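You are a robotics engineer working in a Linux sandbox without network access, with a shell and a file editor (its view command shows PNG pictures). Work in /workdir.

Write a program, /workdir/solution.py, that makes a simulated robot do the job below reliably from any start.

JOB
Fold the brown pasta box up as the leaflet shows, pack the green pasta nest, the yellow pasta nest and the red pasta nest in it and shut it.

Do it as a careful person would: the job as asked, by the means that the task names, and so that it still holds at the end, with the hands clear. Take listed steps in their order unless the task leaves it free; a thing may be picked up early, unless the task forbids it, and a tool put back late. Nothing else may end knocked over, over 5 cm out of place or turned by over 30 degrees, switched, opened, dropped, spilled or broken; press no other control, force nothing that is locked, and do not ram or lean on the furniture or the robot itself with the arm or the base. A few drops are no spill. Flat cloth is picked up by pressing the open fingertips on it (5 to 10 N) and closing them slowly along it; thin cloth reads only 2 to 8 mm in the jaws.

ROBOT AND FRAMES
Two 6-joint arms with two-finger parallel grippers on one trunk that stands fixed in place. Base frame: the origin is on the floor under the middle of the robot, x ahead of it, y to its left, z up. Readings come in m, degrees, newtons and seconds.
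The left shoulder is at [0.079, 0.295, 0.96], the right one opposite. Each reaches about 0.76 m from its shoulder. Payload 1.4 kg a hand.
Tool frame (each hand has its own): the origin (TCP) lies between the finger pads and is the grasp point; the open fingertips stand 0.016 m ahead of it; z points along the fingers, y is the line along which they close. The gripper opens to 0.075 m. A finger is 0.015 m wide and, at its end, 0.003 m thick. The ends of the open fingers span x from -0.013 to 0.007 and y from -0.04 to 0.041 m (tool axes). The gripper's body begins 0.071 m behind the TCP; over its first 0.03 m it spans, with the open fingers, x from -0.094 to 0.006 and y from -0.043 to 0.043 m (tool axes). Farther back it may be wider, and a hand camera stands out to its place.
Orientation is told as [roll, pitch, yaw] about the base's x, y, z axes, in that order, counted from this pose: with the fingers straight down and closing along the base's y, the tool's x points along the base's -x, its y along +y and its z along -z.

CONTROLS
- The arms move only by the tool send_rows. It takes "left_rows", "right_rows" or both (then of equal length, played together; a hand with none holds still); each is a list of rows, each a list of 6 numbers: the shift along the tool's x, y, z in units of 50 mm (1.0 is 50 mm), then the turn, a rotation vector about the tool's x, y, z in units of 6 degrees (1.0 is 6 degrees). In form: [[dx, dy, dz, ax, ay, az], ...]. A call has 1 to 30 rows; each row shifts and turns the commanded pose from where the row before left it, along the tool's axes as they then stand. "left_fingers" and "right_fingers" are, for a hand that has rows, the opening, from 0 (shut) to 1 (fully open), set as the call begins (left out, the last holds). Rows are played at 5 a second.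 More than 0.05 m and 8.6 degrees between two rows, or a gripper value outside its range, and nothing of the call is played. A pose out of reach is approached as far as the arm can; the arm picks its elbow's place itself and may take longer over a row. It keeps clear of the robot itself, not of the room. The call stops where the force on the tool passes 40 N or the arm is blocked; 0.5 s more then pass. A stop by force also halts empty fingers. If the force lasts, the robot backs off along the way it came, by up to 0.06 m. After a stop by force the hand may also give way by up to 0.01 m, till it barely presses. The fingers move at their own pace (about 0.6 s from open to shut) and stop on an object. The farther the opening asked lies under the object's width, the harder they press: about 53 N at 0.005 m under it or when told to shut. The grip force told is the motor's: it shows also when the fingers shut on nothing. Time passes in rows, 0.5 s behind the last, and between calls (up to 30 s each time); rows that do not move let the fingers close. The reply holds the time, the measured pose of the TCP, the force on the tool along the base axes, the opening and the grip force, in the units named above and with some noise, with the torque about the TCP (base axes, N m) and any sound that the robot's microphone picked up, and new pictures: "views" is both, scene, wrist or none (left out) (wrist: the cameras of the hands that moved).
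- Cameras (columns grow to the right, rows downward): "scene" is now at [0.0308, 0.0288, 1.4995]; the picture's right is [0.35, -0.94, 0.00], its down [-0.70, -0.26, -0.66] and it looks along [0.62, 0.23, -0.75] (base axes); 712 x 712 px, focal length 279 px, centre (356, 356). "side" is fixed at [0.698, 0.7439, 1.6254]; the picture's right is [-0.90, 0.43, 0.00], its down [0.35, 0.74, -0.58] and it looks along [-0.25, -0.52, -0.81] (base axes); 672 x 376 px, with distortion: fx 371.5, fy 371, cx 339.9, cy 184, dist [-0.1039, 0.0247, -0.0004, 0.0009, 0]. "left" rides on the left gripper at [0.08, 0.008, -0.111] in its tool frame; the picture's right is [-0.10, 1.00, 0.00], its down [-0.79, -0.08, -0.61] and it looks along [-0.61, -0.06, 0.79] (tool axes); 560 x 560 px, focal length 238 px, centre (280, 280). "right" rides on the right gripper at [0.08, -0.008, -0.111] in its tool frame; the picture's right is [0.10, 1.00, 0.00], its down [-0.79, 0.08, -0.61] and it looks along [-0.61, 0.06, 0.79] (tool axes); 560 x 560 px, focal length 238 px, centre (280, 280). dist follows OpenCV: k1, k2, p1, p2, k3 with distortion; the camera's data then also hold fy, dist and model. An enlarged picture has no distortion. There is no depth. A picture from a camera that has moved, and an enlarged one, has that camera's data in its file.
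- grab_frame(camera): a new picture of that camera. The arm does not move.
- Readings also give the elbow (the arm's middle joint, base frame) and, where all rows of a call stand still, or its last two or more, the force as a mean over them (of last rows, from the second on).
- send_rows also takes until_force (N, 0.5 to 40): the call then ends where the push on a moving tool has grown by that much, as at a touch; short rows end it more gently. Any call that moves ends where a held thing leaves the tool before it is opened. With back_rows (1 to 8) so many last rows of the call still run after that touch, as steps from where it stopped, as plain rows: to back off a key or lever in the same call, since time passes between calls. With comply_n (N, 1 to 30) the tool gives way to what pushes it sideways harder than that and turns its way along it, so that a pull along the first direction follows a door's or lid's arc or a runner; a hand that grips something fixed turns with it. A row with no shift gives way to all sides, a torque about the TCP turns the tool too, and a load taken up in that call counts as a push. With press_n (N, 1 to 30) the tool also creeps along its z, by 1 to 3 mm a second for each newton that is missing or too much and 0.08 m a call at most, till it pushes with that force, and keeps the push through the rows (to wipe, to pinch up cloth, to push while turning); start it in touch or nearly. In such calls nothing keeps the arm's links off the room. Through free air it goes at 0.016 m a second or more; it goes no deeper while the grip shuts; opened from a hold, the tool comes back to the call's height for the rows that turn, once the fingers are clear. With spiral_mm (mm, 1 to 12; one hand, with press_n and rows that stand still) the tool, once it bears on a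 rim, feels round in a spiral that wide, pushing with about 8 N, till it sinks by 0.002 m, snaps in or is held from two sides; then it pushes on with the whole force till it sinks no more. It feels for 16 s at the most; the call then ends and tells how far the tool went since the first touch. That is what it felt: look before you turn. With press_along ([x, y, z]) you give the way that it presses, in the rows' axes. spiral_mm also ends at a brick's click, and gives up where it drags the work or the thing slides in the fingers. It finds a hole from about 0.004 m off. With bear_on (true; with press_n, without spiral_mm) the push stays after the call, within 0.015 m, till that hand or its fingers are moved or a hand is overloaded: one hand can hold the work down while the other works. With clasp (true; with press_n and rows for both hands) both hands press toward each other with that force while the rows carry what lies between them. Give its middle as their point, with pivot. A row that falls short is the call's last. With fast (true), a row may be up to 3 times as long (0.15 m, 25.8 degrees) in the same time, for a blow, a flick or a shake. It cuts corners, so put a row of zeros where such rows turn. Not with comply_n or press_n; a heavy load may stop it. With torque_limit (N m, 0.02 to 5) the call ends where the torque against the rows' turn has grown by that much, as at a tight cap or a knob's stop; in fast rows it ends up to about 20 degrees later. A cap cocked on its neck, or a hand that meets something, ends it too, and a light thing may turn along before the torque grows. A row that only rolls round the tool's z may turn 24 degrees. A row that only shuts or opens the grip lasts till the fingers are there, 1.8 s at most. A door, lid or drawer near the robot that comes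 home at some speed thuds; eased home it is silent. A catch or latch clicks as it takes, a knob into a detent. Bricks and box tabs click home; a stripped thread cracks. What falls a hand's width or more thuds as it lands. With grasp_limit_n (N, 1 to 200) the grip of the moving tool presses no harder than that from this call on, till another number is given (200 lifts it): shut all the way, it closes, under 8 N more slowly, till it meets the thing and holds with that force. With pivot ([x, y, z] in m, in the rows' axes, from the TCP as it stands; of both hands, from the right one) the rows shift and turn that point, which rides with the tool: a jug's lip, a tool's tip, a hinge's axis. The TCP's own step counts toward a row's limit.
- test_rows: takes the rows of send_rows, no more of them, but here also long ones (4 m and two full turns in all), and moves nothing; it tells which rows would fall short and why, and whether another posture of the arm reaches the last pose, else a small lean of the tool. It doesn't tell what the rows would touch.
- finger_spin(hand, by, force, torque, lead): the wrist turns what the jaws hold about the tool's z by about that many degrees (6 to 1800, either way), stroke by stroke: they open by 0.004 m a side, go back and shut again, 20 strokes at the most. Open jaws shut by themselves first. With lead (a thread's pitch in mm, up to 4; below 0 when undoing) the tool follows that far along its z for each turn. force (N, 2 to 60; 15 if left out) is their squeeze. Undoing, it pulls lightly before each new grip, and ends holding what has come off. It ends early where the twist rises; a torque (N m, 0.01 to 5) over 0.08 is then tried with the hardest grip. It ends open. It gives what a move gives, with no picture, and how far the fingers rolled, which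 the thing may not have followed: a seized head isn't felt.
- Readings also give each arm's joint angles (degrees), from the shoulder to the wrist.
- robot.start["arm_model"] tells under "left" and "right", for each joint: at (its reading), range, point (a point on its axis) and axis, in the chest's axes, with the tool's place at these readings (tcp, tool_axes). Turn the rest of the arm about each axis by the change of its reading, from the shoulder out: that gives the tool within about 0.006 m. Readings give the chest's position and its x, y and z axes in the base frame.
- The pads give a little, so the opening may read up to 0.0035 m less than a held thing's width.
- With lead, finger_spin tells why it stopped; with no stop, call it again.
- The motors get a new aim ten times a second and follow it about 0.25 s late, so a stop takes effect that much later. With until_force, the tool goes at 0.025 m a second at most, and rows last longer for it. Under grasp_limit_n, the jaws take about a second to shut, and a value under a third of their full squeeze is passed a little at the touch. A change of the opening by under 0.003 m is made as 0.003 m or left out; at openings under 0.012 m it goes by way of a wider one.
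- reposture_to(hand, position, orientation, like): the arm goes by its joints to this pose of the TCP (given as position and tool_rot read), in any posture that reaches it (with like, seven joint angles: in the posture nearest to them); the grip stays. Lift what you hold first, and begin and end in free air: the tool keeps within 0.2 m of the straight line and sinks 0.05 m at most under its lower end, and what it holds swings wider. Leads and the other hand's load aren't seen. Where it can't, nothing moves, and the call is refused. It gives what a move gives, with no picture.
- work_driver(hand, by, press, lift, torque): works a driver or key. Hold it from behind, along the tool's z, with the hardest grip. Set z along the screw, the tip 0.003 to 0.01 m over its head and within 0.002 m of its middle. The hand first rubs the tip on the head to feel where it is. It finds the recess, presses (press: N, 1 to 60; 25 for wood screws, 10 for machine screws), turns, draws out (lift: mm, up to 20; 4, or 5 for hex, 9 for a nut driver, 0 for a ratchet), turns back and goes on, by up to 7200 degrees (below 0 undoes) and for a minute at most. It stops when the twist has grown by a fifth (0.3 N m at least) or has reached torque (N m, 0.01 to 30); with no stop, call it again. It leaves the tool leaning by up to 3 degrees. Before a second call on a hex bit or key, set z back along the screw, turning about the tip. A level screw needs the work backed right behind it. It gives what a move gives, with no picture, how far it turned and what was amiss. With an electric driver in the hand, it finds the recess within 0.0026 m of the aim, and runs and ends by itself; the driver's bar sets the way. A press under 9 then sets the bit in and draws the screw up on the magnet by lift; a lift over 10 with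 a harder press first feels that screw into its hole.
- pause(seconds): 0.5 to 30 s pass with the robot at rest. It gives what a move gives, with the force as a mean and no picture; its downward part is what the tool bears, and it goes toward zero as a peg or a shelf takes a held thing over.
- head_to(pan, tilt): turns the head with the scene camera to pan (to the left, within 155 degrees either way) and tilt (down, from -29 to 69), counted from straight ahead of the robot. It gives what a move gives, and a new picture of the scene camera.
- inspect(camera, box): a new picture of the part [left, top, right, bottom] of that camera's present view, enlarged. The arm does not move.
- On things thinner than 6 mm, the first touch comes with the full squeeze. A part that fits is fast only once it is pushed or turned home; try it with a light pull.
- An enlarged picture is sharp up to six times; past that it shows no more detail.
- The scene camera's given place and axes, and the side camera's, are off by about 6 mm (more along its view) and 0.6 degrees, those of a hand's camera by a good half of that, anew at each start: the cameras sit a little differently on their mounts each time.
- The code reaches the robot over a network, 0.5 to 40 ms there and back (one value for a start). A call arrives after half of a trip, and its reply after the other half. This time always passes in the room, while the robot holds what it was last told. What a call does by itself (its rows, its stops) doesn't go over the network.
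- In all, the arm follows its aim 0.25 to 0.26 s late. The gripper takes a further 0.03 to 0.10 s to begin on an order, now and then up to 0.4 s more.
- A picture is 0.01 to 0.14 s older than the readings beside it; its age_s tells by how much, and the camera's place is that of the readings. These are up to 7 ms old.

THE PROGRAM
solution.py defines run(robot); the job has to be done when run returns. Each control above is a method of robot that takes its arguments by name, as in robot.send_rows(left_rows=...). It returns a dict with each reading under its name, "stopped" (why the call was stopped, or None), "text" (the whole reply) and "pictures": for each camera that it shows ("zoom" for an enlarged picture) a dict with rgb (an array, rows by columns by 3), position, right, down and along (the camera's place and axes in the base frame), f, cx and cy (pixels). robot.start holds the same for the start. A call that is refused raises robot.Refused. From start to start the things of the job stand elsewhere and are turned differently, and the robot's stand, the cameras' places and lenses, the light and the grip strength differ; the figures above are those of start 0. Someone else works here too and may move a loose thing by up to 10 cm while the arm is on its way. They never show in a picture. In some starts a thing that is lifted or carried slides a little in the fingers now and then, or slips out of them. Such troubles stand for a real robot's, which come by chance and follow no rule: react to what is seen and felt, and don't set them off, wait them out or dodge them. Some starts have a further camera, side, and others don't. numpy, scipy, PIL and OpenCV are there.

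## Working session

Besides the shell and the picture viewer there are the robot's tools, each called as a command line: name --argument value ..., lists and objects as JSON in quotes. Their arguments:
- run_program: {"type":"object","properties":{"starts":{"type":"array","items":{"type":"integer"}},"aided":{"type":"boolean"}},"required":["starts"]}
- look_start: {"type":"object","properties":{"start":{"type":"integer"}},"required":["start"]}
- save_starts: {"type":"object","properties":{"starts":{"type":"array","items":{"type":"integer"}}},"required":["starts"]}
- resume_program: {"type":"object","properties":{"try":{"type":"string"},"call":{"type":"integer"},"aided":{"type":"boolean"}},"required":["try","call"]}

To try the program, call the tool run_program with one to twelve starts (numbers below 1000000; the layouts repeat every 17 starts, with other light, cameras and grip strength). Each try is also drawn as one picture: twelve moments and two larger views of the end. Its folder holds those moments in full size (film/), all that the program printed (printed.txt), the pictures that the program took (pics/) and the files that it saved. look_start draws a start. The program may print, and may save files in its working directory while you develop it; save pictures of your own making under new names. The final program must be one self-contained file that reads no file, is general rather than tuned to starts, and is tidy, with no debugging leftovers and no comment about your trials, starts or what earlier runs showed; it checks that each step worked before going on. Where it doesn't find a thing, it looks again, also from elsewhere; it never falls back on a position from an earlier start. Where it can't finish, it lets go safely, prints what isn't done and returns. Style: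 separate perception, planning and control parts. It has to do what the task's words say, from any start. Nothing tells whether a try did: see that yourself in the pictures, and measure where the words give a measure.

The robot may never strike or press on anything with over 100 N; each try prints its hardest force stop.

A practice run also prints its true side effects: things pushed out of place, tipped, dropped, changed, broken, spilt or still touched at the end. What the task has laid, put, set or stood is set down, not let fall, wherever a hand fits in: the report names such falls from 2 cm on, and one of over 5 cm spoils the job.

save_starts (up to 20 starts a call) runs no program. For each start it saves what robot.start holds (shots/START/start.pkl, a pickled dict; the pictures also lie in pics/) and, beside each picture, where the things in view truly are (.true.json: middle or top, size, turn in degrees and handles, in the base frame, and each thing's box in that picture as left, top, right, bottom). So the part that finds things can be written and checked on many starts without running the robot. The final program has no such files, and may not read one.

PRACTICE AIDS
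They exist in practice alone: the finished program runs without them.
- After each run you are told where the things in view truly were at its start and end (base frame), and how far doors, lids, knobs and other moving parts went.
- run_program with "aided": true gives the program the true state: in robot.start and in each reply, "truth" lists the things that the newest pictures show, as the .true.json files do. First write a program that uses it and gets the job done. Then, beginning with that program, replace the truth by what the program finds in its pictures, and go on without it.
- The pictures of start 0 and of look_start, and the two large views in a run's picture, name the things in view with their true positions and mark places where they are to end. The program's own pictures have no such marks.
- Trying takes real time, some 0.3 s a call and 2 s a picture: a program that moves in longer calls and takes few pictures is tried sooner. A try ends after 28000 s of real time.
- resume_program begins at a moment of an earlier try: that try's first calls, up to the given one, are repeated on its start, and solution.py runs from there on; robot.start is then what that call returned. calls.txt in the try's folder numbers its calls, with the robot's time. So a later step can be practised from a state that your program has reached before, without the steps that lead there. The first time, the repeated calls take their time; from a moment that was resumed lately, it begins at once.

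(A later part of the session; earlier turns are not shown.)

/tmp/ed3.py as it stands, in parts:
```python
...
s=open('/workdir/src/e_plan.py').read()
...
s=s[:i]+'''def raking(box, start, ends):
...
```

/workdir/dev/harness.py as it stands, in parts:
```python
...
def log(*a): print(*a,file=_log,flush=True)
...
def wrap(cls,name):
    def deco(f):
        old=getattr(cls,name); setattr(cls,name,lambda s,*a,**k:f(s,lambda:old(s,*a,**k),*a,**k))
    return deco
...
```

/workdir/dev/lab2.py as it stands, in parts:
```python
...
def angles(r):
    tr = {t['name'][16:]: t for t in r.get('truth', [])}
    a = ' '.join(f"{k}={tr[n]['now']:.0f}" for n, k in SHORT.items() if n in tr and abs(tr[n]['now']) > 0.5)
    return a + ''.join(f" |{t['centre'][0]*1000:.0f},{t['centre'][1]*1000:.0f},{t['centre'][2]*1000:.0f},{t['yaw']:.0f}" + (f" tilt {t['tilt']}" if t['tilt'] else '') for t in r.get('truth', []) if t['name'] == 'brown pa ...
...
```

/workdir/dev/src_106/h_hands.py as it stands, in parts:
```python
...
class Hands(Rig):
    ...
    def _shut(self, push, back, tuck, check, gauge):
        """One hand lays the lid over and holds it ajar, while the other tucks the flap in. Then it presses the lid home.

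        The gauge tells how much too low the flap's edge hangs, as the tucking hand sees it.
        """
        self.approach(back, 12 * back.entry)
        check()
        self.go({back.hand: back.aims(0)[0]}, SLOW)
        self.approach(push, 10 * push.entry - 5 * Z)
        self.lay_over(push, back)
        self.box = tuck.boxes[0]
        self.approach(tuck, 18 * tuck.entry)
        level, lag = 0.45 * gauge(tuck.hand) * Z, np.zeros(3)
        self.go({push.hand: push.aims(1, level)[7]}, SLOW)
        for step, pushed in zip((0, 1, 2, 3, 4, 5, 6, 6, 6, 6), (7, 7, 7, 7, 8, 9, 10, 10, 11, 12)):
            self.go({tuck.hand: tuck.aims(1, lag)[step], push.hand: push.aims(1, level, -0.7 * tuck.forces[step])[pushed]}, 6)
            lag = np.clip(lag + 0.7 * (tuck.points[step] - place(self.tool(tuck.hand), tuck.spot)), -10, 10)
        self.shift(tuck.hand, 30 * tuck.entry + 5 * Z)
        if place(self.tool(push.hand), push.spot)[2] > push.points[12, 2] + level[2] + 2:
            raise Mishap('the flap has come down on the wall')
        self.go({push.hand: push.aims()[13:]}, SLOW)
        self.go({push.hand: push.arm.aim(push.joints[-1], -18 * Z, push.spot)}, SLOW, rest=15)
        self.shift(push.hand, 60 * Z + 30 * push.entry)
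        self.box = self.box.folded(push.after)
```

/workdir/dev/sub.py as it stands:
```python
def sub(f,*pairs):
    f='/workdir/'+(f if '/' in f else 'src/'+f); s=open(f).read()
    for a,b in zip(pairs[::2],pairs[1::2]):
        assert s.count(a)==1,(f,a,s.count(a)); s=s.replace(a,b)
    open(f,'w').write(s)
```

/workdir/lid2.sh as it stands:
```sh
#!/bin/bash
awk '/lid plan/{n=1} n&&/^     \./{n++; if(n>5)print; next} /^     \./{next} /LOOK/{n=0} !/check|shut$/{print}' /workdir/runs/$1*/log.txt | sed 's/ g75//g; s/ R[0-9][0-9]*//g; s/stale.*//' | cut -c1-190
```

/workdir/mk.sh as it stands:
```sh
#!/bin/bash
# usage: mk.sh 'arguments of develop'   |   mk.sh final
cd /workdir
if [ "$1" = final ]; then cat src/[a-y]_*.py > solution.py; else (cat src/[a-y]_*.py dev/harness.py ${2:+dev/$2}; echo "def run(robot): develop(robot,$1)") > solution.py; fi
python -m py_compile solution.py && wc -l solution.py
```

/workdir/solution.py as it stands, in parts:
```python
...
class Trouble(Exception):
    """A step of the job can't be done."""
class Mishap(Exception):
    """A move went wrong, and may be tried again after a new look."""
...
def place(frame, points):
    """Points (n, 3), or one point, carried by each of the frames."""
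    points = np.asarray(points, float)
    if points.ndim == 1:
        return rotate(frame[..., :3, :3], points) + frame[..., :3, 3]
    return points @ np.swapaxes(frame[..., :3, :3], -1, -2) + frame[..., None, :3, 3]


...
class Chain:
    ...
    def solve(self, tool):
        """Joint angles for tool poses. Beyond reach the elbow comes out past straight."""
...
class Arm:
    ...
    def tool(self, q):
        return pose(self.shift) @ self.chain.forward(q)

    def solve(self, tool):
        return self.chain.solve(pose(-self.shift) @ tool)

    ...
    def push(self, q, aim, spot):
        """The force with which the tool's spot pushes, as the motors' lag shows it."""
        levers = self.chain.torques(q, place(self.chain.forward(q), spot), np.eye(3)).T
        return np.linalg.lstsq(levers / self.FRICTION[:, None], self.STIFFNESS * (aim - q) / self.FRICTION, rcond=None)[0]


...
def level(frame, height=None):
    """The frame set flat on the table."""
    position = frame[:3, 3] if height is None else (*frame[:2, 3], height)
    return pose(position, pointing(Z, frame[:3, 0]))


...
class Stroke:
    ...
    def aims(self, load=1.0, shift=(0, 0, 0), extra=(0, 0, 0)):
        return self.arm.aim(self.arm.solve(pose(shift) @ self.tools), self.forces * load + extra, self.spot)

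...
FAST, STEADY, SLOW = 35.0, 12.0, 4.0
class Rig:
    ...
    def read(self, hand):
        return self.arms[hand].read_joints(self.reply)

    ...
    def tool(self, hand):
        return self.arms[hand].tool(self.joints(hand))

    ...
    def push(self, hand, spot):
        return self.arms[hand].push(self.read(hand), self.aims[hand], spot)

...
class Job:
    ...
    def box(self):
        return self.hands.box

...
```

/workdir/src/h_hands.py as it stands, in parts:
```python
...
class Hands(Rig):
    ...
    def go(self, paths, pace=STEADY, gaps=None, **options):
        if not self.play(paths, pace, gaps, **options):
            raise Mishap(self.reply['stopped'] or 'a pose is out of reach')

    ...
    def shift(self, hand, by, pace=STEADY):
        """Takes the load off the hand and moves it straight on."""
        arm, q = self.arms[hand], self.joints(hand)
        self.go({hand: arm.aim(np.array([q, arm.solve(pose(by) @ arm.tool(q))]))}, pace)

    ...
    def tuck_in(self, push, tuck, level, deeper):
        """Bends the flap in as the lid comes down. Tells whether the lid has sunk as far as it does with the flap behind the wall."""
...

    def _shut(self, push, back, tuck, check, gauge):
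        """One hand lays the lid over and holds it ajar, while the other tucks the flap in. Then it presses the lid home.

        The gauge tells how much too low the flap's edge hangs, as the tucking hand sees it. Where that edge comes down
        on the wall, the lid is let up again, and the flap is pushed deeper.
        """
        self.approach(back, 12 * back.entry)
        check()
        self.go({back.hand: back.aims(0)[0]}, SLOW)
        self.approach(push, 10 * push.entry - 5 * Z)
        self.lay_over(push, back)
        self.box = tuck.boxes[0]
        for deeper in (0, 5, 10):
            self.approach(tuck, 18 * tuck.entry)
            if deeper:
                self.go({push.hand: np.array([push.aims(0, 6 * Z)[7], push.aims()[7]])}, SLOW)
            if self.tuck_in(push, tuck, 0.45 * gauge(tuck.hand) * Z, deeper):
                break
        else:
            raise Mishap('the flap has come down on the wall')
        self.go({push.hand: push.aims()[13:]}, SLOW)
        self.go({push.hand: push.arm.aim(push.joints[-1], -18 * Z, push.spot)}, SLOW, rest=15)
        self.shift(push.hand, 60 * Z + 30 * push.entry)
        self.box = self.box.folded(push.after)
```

```bash
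cd /workdir && cp dev/src_106/h_hands.py src/h_hands.py && python - <<'E'
exec(open('/workdir/dev/sub.py').read())
sub('h_hands.py',
'''    def _shut(self, push, back, tuck, check, gauge):
''','''    def tuck_in(self, push, tuck, level):
        """Bends the flap in as the lid comes down. Where the lid does not sink, it is let up again and the flap is pushed deeper."""
        course, lag = list(zip((0, 1, 2, 3, 4, 5, 6, 6, 6, 6), (7, 7, 7, 7, 8, 9, 10, 10, 11, 12))), np.zeros(3)
        self.go({push.hand: push.aims(1, level)[7]}, SLOW)
        for deeper in (0, 6, 10, 14):
            inward = -deeper * tuck.entry
            for step, pushed in course[3 if deeper else 0:]:
                self.go({tuck.hand: tuck.aims(1, inward + lag)[step], push.hand: push.aims(1, level, -0.7 * tuck.forces[step])[pushed]}, 6)
                lag = np.clip(lag + 0.7 * (tuck.points[step] + inward - place(self.tool(tuck.hand), tuck.spot)), -10, 10)
            if place(self.tool(push.hand), push.spot)[2] < push.points[12, 2] + min(level[2], 2) + 2:
                return
            self.go({tuck.hand: tuck.aims()[3], push.hand: push.aims(1, level)[7]}, 6)
            lag[2] = 0
        raise Mishap('the flap does not go behind the wall')

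    def _shut(self, push, back, tuck, check, gauge):
''',
'''        level, lag = 0.45 * gauge(tuck.hand) * Z, np.zeros(3)
        self.go({push.hand: push.aims(1, level)[7]}, SLOW)
        for step, pushed in zip((0, 1, 2, 3, 4, 5, 6, 6, 6, 6), (7, 7, 7, 7, 8, 9, 10, 10, 11, 12)):
            self.go({tuck.hand: tuck.aims(1, lag)[step], push.hand: push.aims(1, level, -0.7 * tuck.forces[step])[pushed]}, 6)
            lag = np.clip(lag + 0.7 * (tuck.points[step] - place(self.tool(tuck.hand), tuck.spot)), -10, 10)
        self.shift(tuck.hand, 30 * tuck.entry + 5 * Z)
        if place(self.tool(push.hand), push.spot)[2] > push.points[12, 2] + level[2] + 2:
            raise Mishap('the flap has come down on the wall')
''','''        self.tuck_in(push, tuck, 0.45 * gauge(tuck.hand) * Z)
        self.shift(tuck.hand, 30 * tuck.entry + 5 * Z)
''')
E
cat > dev/xl.py <<'E'
MISS=[9]
@wrap(Hands,'_shut')
def _(s,old,push,back,tuck,**k):
    if not MISS: raise Trouble('bench over')
    e=MISS.pop(0)*(s.box.angles['flap']>40); log('    short by',e)
    for i in range(len(tuck.tools)):
        tuck.tools[i,:3,3]+=e*min(i/4,1)*tuck.entry
    tuck.joints=tuck.arm.solve(tuck.tools); tuck.points=place(tuck.tools,tuck.spot)
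    return old()
E
ls runs/111_start151/ck; grep -n "resume" dev/harness.py | cut -c1-260; ./mk.sh 'truth=False,resume="107_start151:531",first=16' xl.py
```

```text
565.pkl
598.pkl
631.pkl
664.pkl
674.pkl
707.pkl
740.pkl
772.pkl
127:def develop(robot,truth=True,resume=None,first=None,last=99,extra=None,only=range(99)):
129:    if isinstance(resume,str) and not resume.startswith('/'):
132:        run,call=min(resume.split(),key=off).split(':'); resume=f'/workdir/runs/{run}/ck/{call}.pkl'; log('resume',resume,robot.start.get('t'),list(robot.start)[:6])
133:    if resume: j=restore(p,resume)
2701 solution.py
```

resume_program --try "107_start151" --call 531 --aided true

```text
start 151: the program ran to its end; ended at 1259 s after 42 calls; force stops 0; side effects: none; picture: runs/112_start151/film.png
truly, at the start (base frame, m): brown pasta box middle [0.476, 0.171, 0.751], turned 0.0 degrees; green pasta nest middle [0.41, -0.125, 0.771], turned -90.0 degrees; brown pasta box inside top [0.476, 0.173, 0.753], turned 0.0 degrees; yellow pasta nest middle [0.5, -0.125, 0.771], turned -40.0 degrees; red pasta nest middle [0.59, -0.125, 0.771], turned 10.0 degrees; brown pasta box left side middle [0.36, 0.171, 0.751], turned to 0.0 degrees (shut 90.0, open 0.0); pasta board middle [0.5, -0.125, 0.754], turned -90.0 degrees; brown pasta box left front ear middle [0.36, 0.069, 0.751], turned to -0.0 degrees (shut 90.0, open 0.0); brown pasta box left back ear middle [0.361, 0.271, 0.751], turned to 0.0 degrees (shut 90.0, open 0.0); brown pasta box inner wall middle [0.476, 0.016, 0.751], turned to 0.0 degrees (shut 90.0, open 0.0); brown pasta box wall top middle [0.476, 0.043, 0.751], turned to -0.0 degrees (shut 90.0, open 0.0); brown pasta box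 front wall middle [0.476, 0.07, 0.751], turned to -0.0 degrees (shut 90.0, open 0.0); brown pasta box back wall middle [0.476, 0.272, 0.751], turned to -0.0 degrees (shut 90.0, open 0.0); brown pasta box left lid wing middle [0.371, 0.371, 0.751], turned to 0.0 degrees (shut 90.0, open 0.0); brown pasta box lid middle [0.476, 0.367, 0.751], turned to 0.0 degrees (shut 90.0, open 0.0); brown pasta box right side middle [0.592, 0.171, 0.751], turned to 0.0 degrees (shut 90.0, open 0.0)
truly, at the end (base frame, m): brown pasta box middle [0.519, 0.108, 0.751], turned 42.0 degrees; green pasta nest middle [0.56, 0.128, 0.765], turned -90.0 degrees; brown pasta box inside top [0.517, 0.109, 0.753], turned 42.0 degrees; yellow pasta nest middle [0.491, 0.134, 0.765], turned -40.0 degrees; red pasta nest middle [0.494, 0.062, 0.765], turned 11.0 degrees; brown pasta box back wall middle [0.467, 0.165, 0.776], turned to 88.8 degrees (shut 90.0, open 0.0); brown pasta box right back ear middle [0.518, 0.206, 0.776], turned to 89.5 degrees (shut 90.0, open 0.0); brown pasta box left back ear middle [0.421, 0.119, 0.776], turned to 89.5 degrees (shut 90.0, open 0.0); brown pasta box lid middle [0.515, 0.112, 0.796], turned to 93.9 degrees (shut 90.0, open 0.0); pasta board middle [0.5, -0.125, 0.754], turned -90.0 degrees; brown pasta box right lid wing middle [0.58, 0.168, 0.778], turned to 92.8 degrees (shut 90.0, open 0.0); brown pasta box right side middle [0.587, 0.169, 0.776], turned to 89.6 degrees (shut 90.0, open 0.0)
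truly, parts that move: brown pasta box left side turns from 90 (shut) to 0 (open) degrees: 0 at the start, 0 to 89.6 on the way, 89.6 at the end; brown pasta box left front ear turns from 90 (shut) to 0 (open) degrees: -0 at the start, -0 to 89.6 on the way, 89.6 at the end; brown pasta box left back ear turns from 90 (shut) to 0 (open) degrees: 0 at the start, 0 to 93 on the way, 89.5 at the end; brown pasta box inner wall turns from 90 (shut) to 0 (open) degrees: 0 at the start, 0 to 98.5 on the way, 98 at the end; brown pasta box wall top turns from 90 (shut) to 0 (open) degrees: -0 at the start, -0 to 82 on the way, 82 at the end; brown pasta box front wall turns from 90 (shut) to 0 (open) degrees: -0 at the start, -0 to 89.6 on the way, 89.5 at the end; brown pasta box back wall turns from 90 (shut) to 0 (open) degrees: -0 at the start, -0 to 90.6 on the way, 88.8 at the end; brown pasta box left lid wing turns from 90 (shut) to 0 (open) degrees: 0 at the start, 0 to 93.7 on the way, 93.3 at the end
```

```bash
cd /workdir && ./lid2.sh 112
```

```text
resume /workdir/runs/107_start151/ck/531.pkl 1194.9 ['stopped', 'text', 't', 'left_position', 'left_tool_rot', 'left_contact_force']
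== 16 shutting the lid t=1195 mem=102
  PLAN shut:l0.0 z(0,-77,-64)x(-10,-0,0) hold:r1.0 z(59,33,-74)x(-6,8,-1) hold:r0.5 z(59,-0,-81)x(-8,-2,-6)
    short by 9
    lid plan -84,114 seen -86,112 true -85,112 q=0.31
     . 551 r -0,-69,81 F-1,4,1 | l -3,22,85 F1,-1,-2 || D=57 P=85
     . 552 r 1,-65,76 F2,4,-0 | l -2,22,83 F0,-3,-5 || D=59 P=91
     . 553 r 0,-66,62 F-0,3,2 | l -1,19,79 F0,-2,-5 || D=64 P=93 @514,99,42
     . 554 r -1,-68,58 F-2,3,3 | l -1,18,77 F0,-3,-7 || D=65 P=90
     . 555 r -1,-68,57 F-0,3,2 | l -1,18,77 F0,-3,-7 || D=66 P=89
     . 556 r -0,-78,52 F-1,5,4 | l -2,15,73 F1,-3,-12 || B=91 D=69 P=76 @514,98,41
     . 557 r -1,-81,47 F-3,6,8 | l -1,13,72 F1,-7,-22 || B=90 D=72 P=73
     . 558 r -2,-69,72 F-0,2,3 | l -2,23,81 F1,0,-1 || rb=89 B=85 D=67 P=81
     . 559 r -2,-54,71 F-1,3,4 | l -2,23,84 F1,-5,-4 || B=88 D=61 P=107
     . 560 r -0,-55,75 F2,4,3 | l -2,22,85 F1,-3,-5 || rb=90 B=90 D=57 P=106 @515,97,41
     . 561 r -1,-55,67 F1,4,3 | l -0,20,82 F1,-5,-7 || D=61 @515,97,42
     . 562 r 1,-61,59 F3,3,1 | l -0,20,79 F-0,-6,-8 || rb=89 B=88 D=67 P=99 @516,98,42
     . 563 r 0,-61,56 F1,2,2 | l -1,20,77 F-0,-5,-8 || B=86 D=70 P=98 @516,99,42
     . 564 r -1,-65,51 F-1,3,6 | l 0,16,74 F0,-6,-14 || rb=90 B=90 P=97 @516,98,42
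     . 565 r -1,-60,62 F0,0,2 | l 1,16,51 F0,0,-9 || R=90 lb=90 B=88 D=94 P=85 @512,103,42
     . 566 r 10,-91,75 F3,0,-1 || 
     . 567 l -0,14,50 F-0,-2,-13 || lb=91 T=82 B=90 D=92 P=87
     . 568 l -0,14,49 F-0,-1,-21 || 
     . 569 l 0,45,107 F-0,1,1 || L=90 lb=90 B=89 D=94 P=85 lw=93
  LOOK #573 t=1258 q=0.44 l3/0.40 r9/0.38 @511,102,42 err -1.1,-0.0,-0.1 [lb=3] cpu 3: L=91 R=90 lf=89 rf=89 lb=90 rb=90 F=89 T=81 I=98 B=89 D=94 P=46 lw=94 rw=93 
DONE t=1258 cpu=5 mem=347
```

```bash
cd /workdir && cat > dev/xl.py <<'E'
MISS=[9,0]
@wrap(Hands,'_shut')
def _(s,old,push,back,tuck,**k):
    if not MISS: raise Trouble('bench over')
    e=MISS.pop(0); log('    short by',e)
    for i in range(len(tuck.tools)):
        tuck.tools[i,:3,3]+=e*min(i/4,1)*tuck.entry
    tuck.joints=tuck.arm.solve(tuck.tools); tuck.points=place(tuck.tools,tuck.spot)
    if e: push.points=push.points+40*Z
    return old()
E
./mk.sh 'truth=False,resume="107_start151:531",first=16' xl.py
```

```text
2702 solution.py
```

resume_program --try "107_start151" --call 531 --aided true

```text
start 151: the program ran to its end; ended at 1313 s after 75 calls; force stops 0; side effects: none; picture: runs/113_start151/film.png
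truly, at the start (base frame, m): brown pasta box middle [0.476, 0.171, 0.751], turned 0.0 degrees; green pasta nest middle [0.41, -0.125, 0.771], turned -90.0 degrees; brown pasta box inside top [0.476, 0.173, 0.753], turned 0.0 degrees; yellow pasta nest middle [0.5, -0.125, 0.771], turned -40.0 degrees; red pasta nest middle [0.59, -0.125, 0.771], turned 10.0 degrees; brown pasta box left side middle [0.36, 0.171, 0.751], turned to 0.0 degrees (shut 90.0, open 0.0); pasta board middle [0.5, -0.125, 0.754], turned -90.0 degrees; brown pasta box left front ear middle [0.36, 0.069, 0.751], turned to -0.0 degrees (shut 90.0, open 0.0); brown pasta box left back ear middle [0.361, 0.271, 0.751], turned to 0.0 degrees (shut 90.0, open 0.0); brown pasta box inner wall middle [0.476, 0.016, 0.751], turned to 0.0 degrees (shut 90.0, open 0.0); brown pasta box wall top middle [0.476, 0.043, 0.751], turned to -0.0 degrees (shut 90.0, open 0.0); brown pasta box front wall middle [0.476, 0.07, 0.751], turned to -0.0 degrees (shut 90.0, open 0.0); brown pasta box back wall middle [0.476, 0.272, 0.751], turned to -0.0 degrees (shut 90.0, open 0.0); brown pasta box left lid wing middle [0.371, 0.371, 0.751], turned to 0.0 degrees (shut 90.0, open 0.0); brown pasta box lid middle [0.476, 0.367, 0.751], turned to 0.0 degrees (shut 90.0, open 0.0); brown pasta box right side middle [0.592, 0.171, 0.751], turned to 0.0 degrees (shut 90.0, open 0.0)
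truly, at the end (base frame, m): brown pasta box middle [0.515, 0.112, 0.751], turned 40.0 degrees; green pasta nest middle [0.558, 0.13, 0.765], turned -92.0 degrees; brown pasta box inside top [0.514, 0.113, 0.753], turned 40.0 degrees; yellow pasta nest middle [0.489, 0.139, 0.765], turned -42.0 degrees; red pasta nest middle [0.488, 0.066, 0.765], turned 9.0 degrees; brown pasta box back wall middle [0.465, 0.171, 0.776], turned to 87.8 degrees (shut 90.0, open 0.0); brown pasta box right back ear middle [0.518, 0.209, 0.776], turned to 89.4 degrees (shut 90.0, open 0.0); brown pasta box left back ear middle [0.418, 0.126, 0.776], turned to 90.4 degrees (shut 90.0, open 0.0); brown pasta box lid middle [0.511, 0.117, 0.796], turned to 94.8 degrees (shut 90.0, open 0.0); pasta board middle [0.5, -0.125, 0.754], turned -90.0 degrees; brown pasta box right lid wing middle [0.578, 0.17, 0.778], turned to 92.1 degrees (shut 90.0, open 0.0); brown pasta box right side middle [0.585, 0.17, 0.776], turned to 89.7 degrees (shut 90.0, open 0.0); brown pasta box left lid wing middle [0.446, 0.06, 0.778], turned to 92.5 degrees (shut 90.0, open 0.0)
truly, parts that move: brown pasta box left side turns from 90 (shut) to 0 (open) degrees: 0 at the start, 0 to 89.7 on the way, 89.7 at the end; brown pasta box left front ear turns from 90 (shut) to 0 (open) degrees: -0 at the start, -0 to 89.6 on the way, 89.6 at the end; brown pasta box left back ear turns from 90 (shut) to 0 (open) degrees: 0 at the start, 0 to 93 on the way, 90.4 at the end; brown pasta box inner wall turns from 90 (shut) to 0 (open) degrees: 0 at the start, 0 to 98.5 on the way, 98.4 at the end; brown pasta box wall top turns from 90 (shut) to 0 (open) degrees: -0 at the start, -0 to 80.6 on the way, 80.6 at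 the end; brown pasta box front wall turns from 90 (shut) to 0 (open) degrees: -0 at the start, -0 to 89.5 on the way, 89.5 at the end; brown pasta box back wall turns from 90 (shut) to 0 (open) degrees: -0 at the start, -0 to 90.6 on the way, 87.8 at the end; brown pasta box left lid wing turns from 90 (shut) to 0 (open) degrees: 0 at the start, 0 to 93.7 on the way, 92.5 at the end
```

```bash
cd /workdir && ./lid2.sh 113
```

```text
resume /workdir/runs/107_start151/ck/531.pkl 1194.9 ['stopped', 'text', 't', 'left_position', 'left_tool_rot', 'left_contact_force']
== 16 shutting the lid t=1195 mem=102
  PLAN shut:l0.0 z(0,-77,-64)x(-10,-0,0) hold:r1.0 z(59,33,-74)x(-6,8,-1) hold:r0.5 z(59,-0,-81)x(-8,-2,-6)
    short by 9
    lid plan -84,114 seen -85,112 true -85,112 q=0.32
     . 551 r 0,-69,81 F0,4,1 | l -2,21,84 F1,-1,-1 || P=86
     . 552 r 1,-66,75 F1,3,-1 | l -2,22,83 F0,-3,-4 || D=60 P=90
     . 553 r 0,-67,67 F-0,4,0 | l -2,20,79 F0,-2,-5 || D=63 P=91
     . 554 r -0,-67,57 F-1,3,2 | l -2,18,76 F0,-2,-5 || B=89 D=67 @514,99,42
     . 555 r 1,-67,57 F-2,2,2 | l -2,18,76 F0,-2,-5 || D=68 P=90 @514,99,41
     . 556 r -1,-76,52 F-2,4,4 | l -2,14,73 F1,-3,-12 || B=91 D=70 P=82 @514,98,41
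     . 557 r -1,-83,48 F-3,7,6 | l -1,14,71 F1,-7,-22 || B=90 D=72 P=70 @514,97,41
     . 558 r 2,-117,54 F1,0,1 || lb=89 rb=89 B=87 D=89 P=30 lw=93 @512,100,41
     . 559 l -1,11,55 F1,-0,-13 || lb=90 rb=94 B=91 D=86 P=26
     . 560 l -1,10,55 F1,1,-21 || D=88 P=11
     . 561 l -4,42,109 F0,5,6 || lb=89 rb=88 B=71 D=58 P=30 @513,99,41
  LOOK #565 t=1249 q=0.41 l3/-0.01 r8/0.23 @513,98,41 err -0.5,-1.0,0.1 [P=-4 rw=-3] cpu 3: L=90 R=89 lf=89 rf=89 lb=89 rb=88 F=89 T=78 I=98 B=52 D=52 P=30 lw=93 rw=93 
  PLAN shut:l0.1 z(-21,-96,-17)x(-10,2,0) hold:r0.8 z(59,33,-74)x(-6,8,-1) hold:r0.5 z(59,-0,-81)x(-8,-2,-6)
    short by 0
    lid plan -85,131 seen -87,115 true -87,113 q=0.29
     . 584 r 1,-70,83 F1,5,1 | l -3,20,86 F1,-2,-0 || B=83 D=66 P=75
     . 585 r 1,-61,76 F0,4,1 | l -4,20,87 F0,-4,-3 || P=90
     . 586 r 1,-60,64 F-1,3,2 | l -3,18,83 F0,-4,-3 || B=84 D=69 P=94 @512,102,40
     . 587 r -1,-62,57 F-2,3,2 | l -3,17,79 F1,-3,-3 || B=85 D=72 P=92 @512,101,40
     . 588 r -1,-62,57 F-1,3,2 | l -3,17,78 F1,-3,-3 || P=91 rw=92
     . 589 r 0,-68,54 F-1,3,3 | l -2,16,76 F0,-7,-12 || D=74 P=86 @511,101,40
     . 590 r 0,-73,50 F-3,5,5 | l -2,15,74 F-0,-9,-21 || D=75 P=78 @511,101,39
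     . 591 r -1,-68,75 F1,2,1 | l -3,22,84 F1,-1,-1 || B=84 D=67 P=82 @511,101,40
     . 592 r -0,-58,75 F-0,4,3 | l -4,22,86 F1,-3,-2 || B=83 D=66 P=96 @512,101,39
     . 593 r 0,-53,75 F1,5,2 | l -3,22,86 F0,-5,-4 || P=102 @513,100,40
     . 594 r -0,-51,67 F0,4,3 | l -3,20,84 F0,-5,-4 || B=84 D=68 P=107
     . 595 r -1,-52,57 F-1,3,3 | l -3,18,80 F0,-2,-4 || D=71 P=106
     . 596 r -0,-55,57 F-0,3,3 | l -3,18,79 F1,-2,-4 || P=103
     . 597 r -1,-57,56 F-0,3,3 | l -2,18,78 F-0,-7,-14 || B=85 D=72 P=100
     . 598 r -1,-58,58 F-0,1,2 | l -1,15,50 F0,0,-8 || lb=90 rb=90 B=87 D=93 P=86 lw=92 @508,107,40
     . 599 r 5,-89,65 F1,0,-0 || B=88 D=94
     . 600 l -1,11,49 F-1,-3,-13 || L=90 lb=92 B=91 D=92 P=88
     . 601 l -2,10,49 F-0,-3,-21 || rb=91
     . 602 l -3,40,106 F0,2,1 || lb=90 rb=89 B=88 D=95 P=85
  LOOK #606 t=1312 q=0.44 l3/0.41 r9/0.37 @507,106,40 err -1.0,-0.4,-0.2 [lb=-3 rw=-3] cpu 3: L=91 R=90 lf=89 rf=89 lb=90 rb=89 F=89 T=81 I=98 B=88 D=95 P=66 lw=92 rw=92 
DONE t=1312 cpu=9 mem=377
```

```bash
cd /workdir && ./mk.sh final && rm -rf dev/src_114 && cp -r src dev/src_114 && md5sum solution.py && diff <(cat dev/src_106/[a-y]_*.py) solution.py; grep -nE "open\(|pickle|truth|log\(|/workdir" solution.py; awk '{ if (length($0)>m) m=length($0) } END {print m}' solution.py
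```

```text
2545 solution.py
364874d381830ed8e89e86aff3d5c063  solution.py
2261a2262,2276
>     def tuck_in(self, push, tuck, level):
>         """Bends the flap in as the lid comes down. Where the lid does not sink, it is let up again and the flap is pushed deeper."""
>         course, lag = list(zip((0, 1, 2, 3, 4, 5, 6, 6, 6, 6), (7, 7, 7, 7, 8, 9, 10, 10, 11, 12))), np.zeros(3)
>         self.go({push.hand: push.aims(1, level)[7]}, SLOW)
>         for deeper in (0, 6, 10, 14):
>             inward = -deeper * tuck.entry
>             for step, pushed in course[3 if deeper else 0:]:
>                 self.go({tuck.hand: tuck.aims(1, inward + lag)[step], push.hand: push.aims(1, level, -0.7 * tuck.forces[step])[pushed]}, 6)
>                 lag = np.clip(lag + 0.7 * (tuck.points[step] + inward - place(self.tool(tuck.hand), tuck.spot)), -10, 10)
>             if place(self.tool(push.hand), push.spot)[2] < push.points[12, 2] + min(level[2], 2) + 2:
>                 return
>             self.go({tuck.hand: tuck.aims()[3], push.hand: push.aims(1, level)[7]}, 6)
>             lag[2] = 0
>         raise Mishap('the flap does not go behind the wall')
> 
2274,2278c2289
<         level, lag = 0.45 * gauge(tuck.hand) * Z, np.zeros(3)
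<         self.go({push.hand: push.aims(1, level)[7]}, SLOW)
<         for step, pushed in zip((0, 1, 2, 3, 4, 5, 6, 6, 6, 6), (7, 7, 7, 7, 8, 9, 10, 10, 11, 12)):
<             self.go({tuck.hand: tuck.aims(1, lag)[step], push.hand: push.aims(1, level, -0.7 * tuck.forces[step])[pushed]}, 6)
<             lag = np.clip(lag + 0.7 * (tuck.points[step] - place(self.tool(tuck.hand), tuck.spot)), -10, 10)
---
>         self.tuck_in(push, tuck, 0.45 * gauge(tuck.hand) * Z)
2280,2281d2290
<         if place(self.tool(push.hand), push.spot)[2] > push.points[12, 2] + level[2] + 2:
<             raise Mishap('the flap has come down on the wall')
478:    logs = np.log(rgb.astype('f4') + 12)
618:    logs, mask = cv2.blur(np.log(view.rgb.astype('f4') + 12), (5, 5)), silhouette(view, box)
773:        logs = cv2.GaussianBlur(np.log(self.rgb.astype('f4') + 12), (0, 0), 0.7)
140
```

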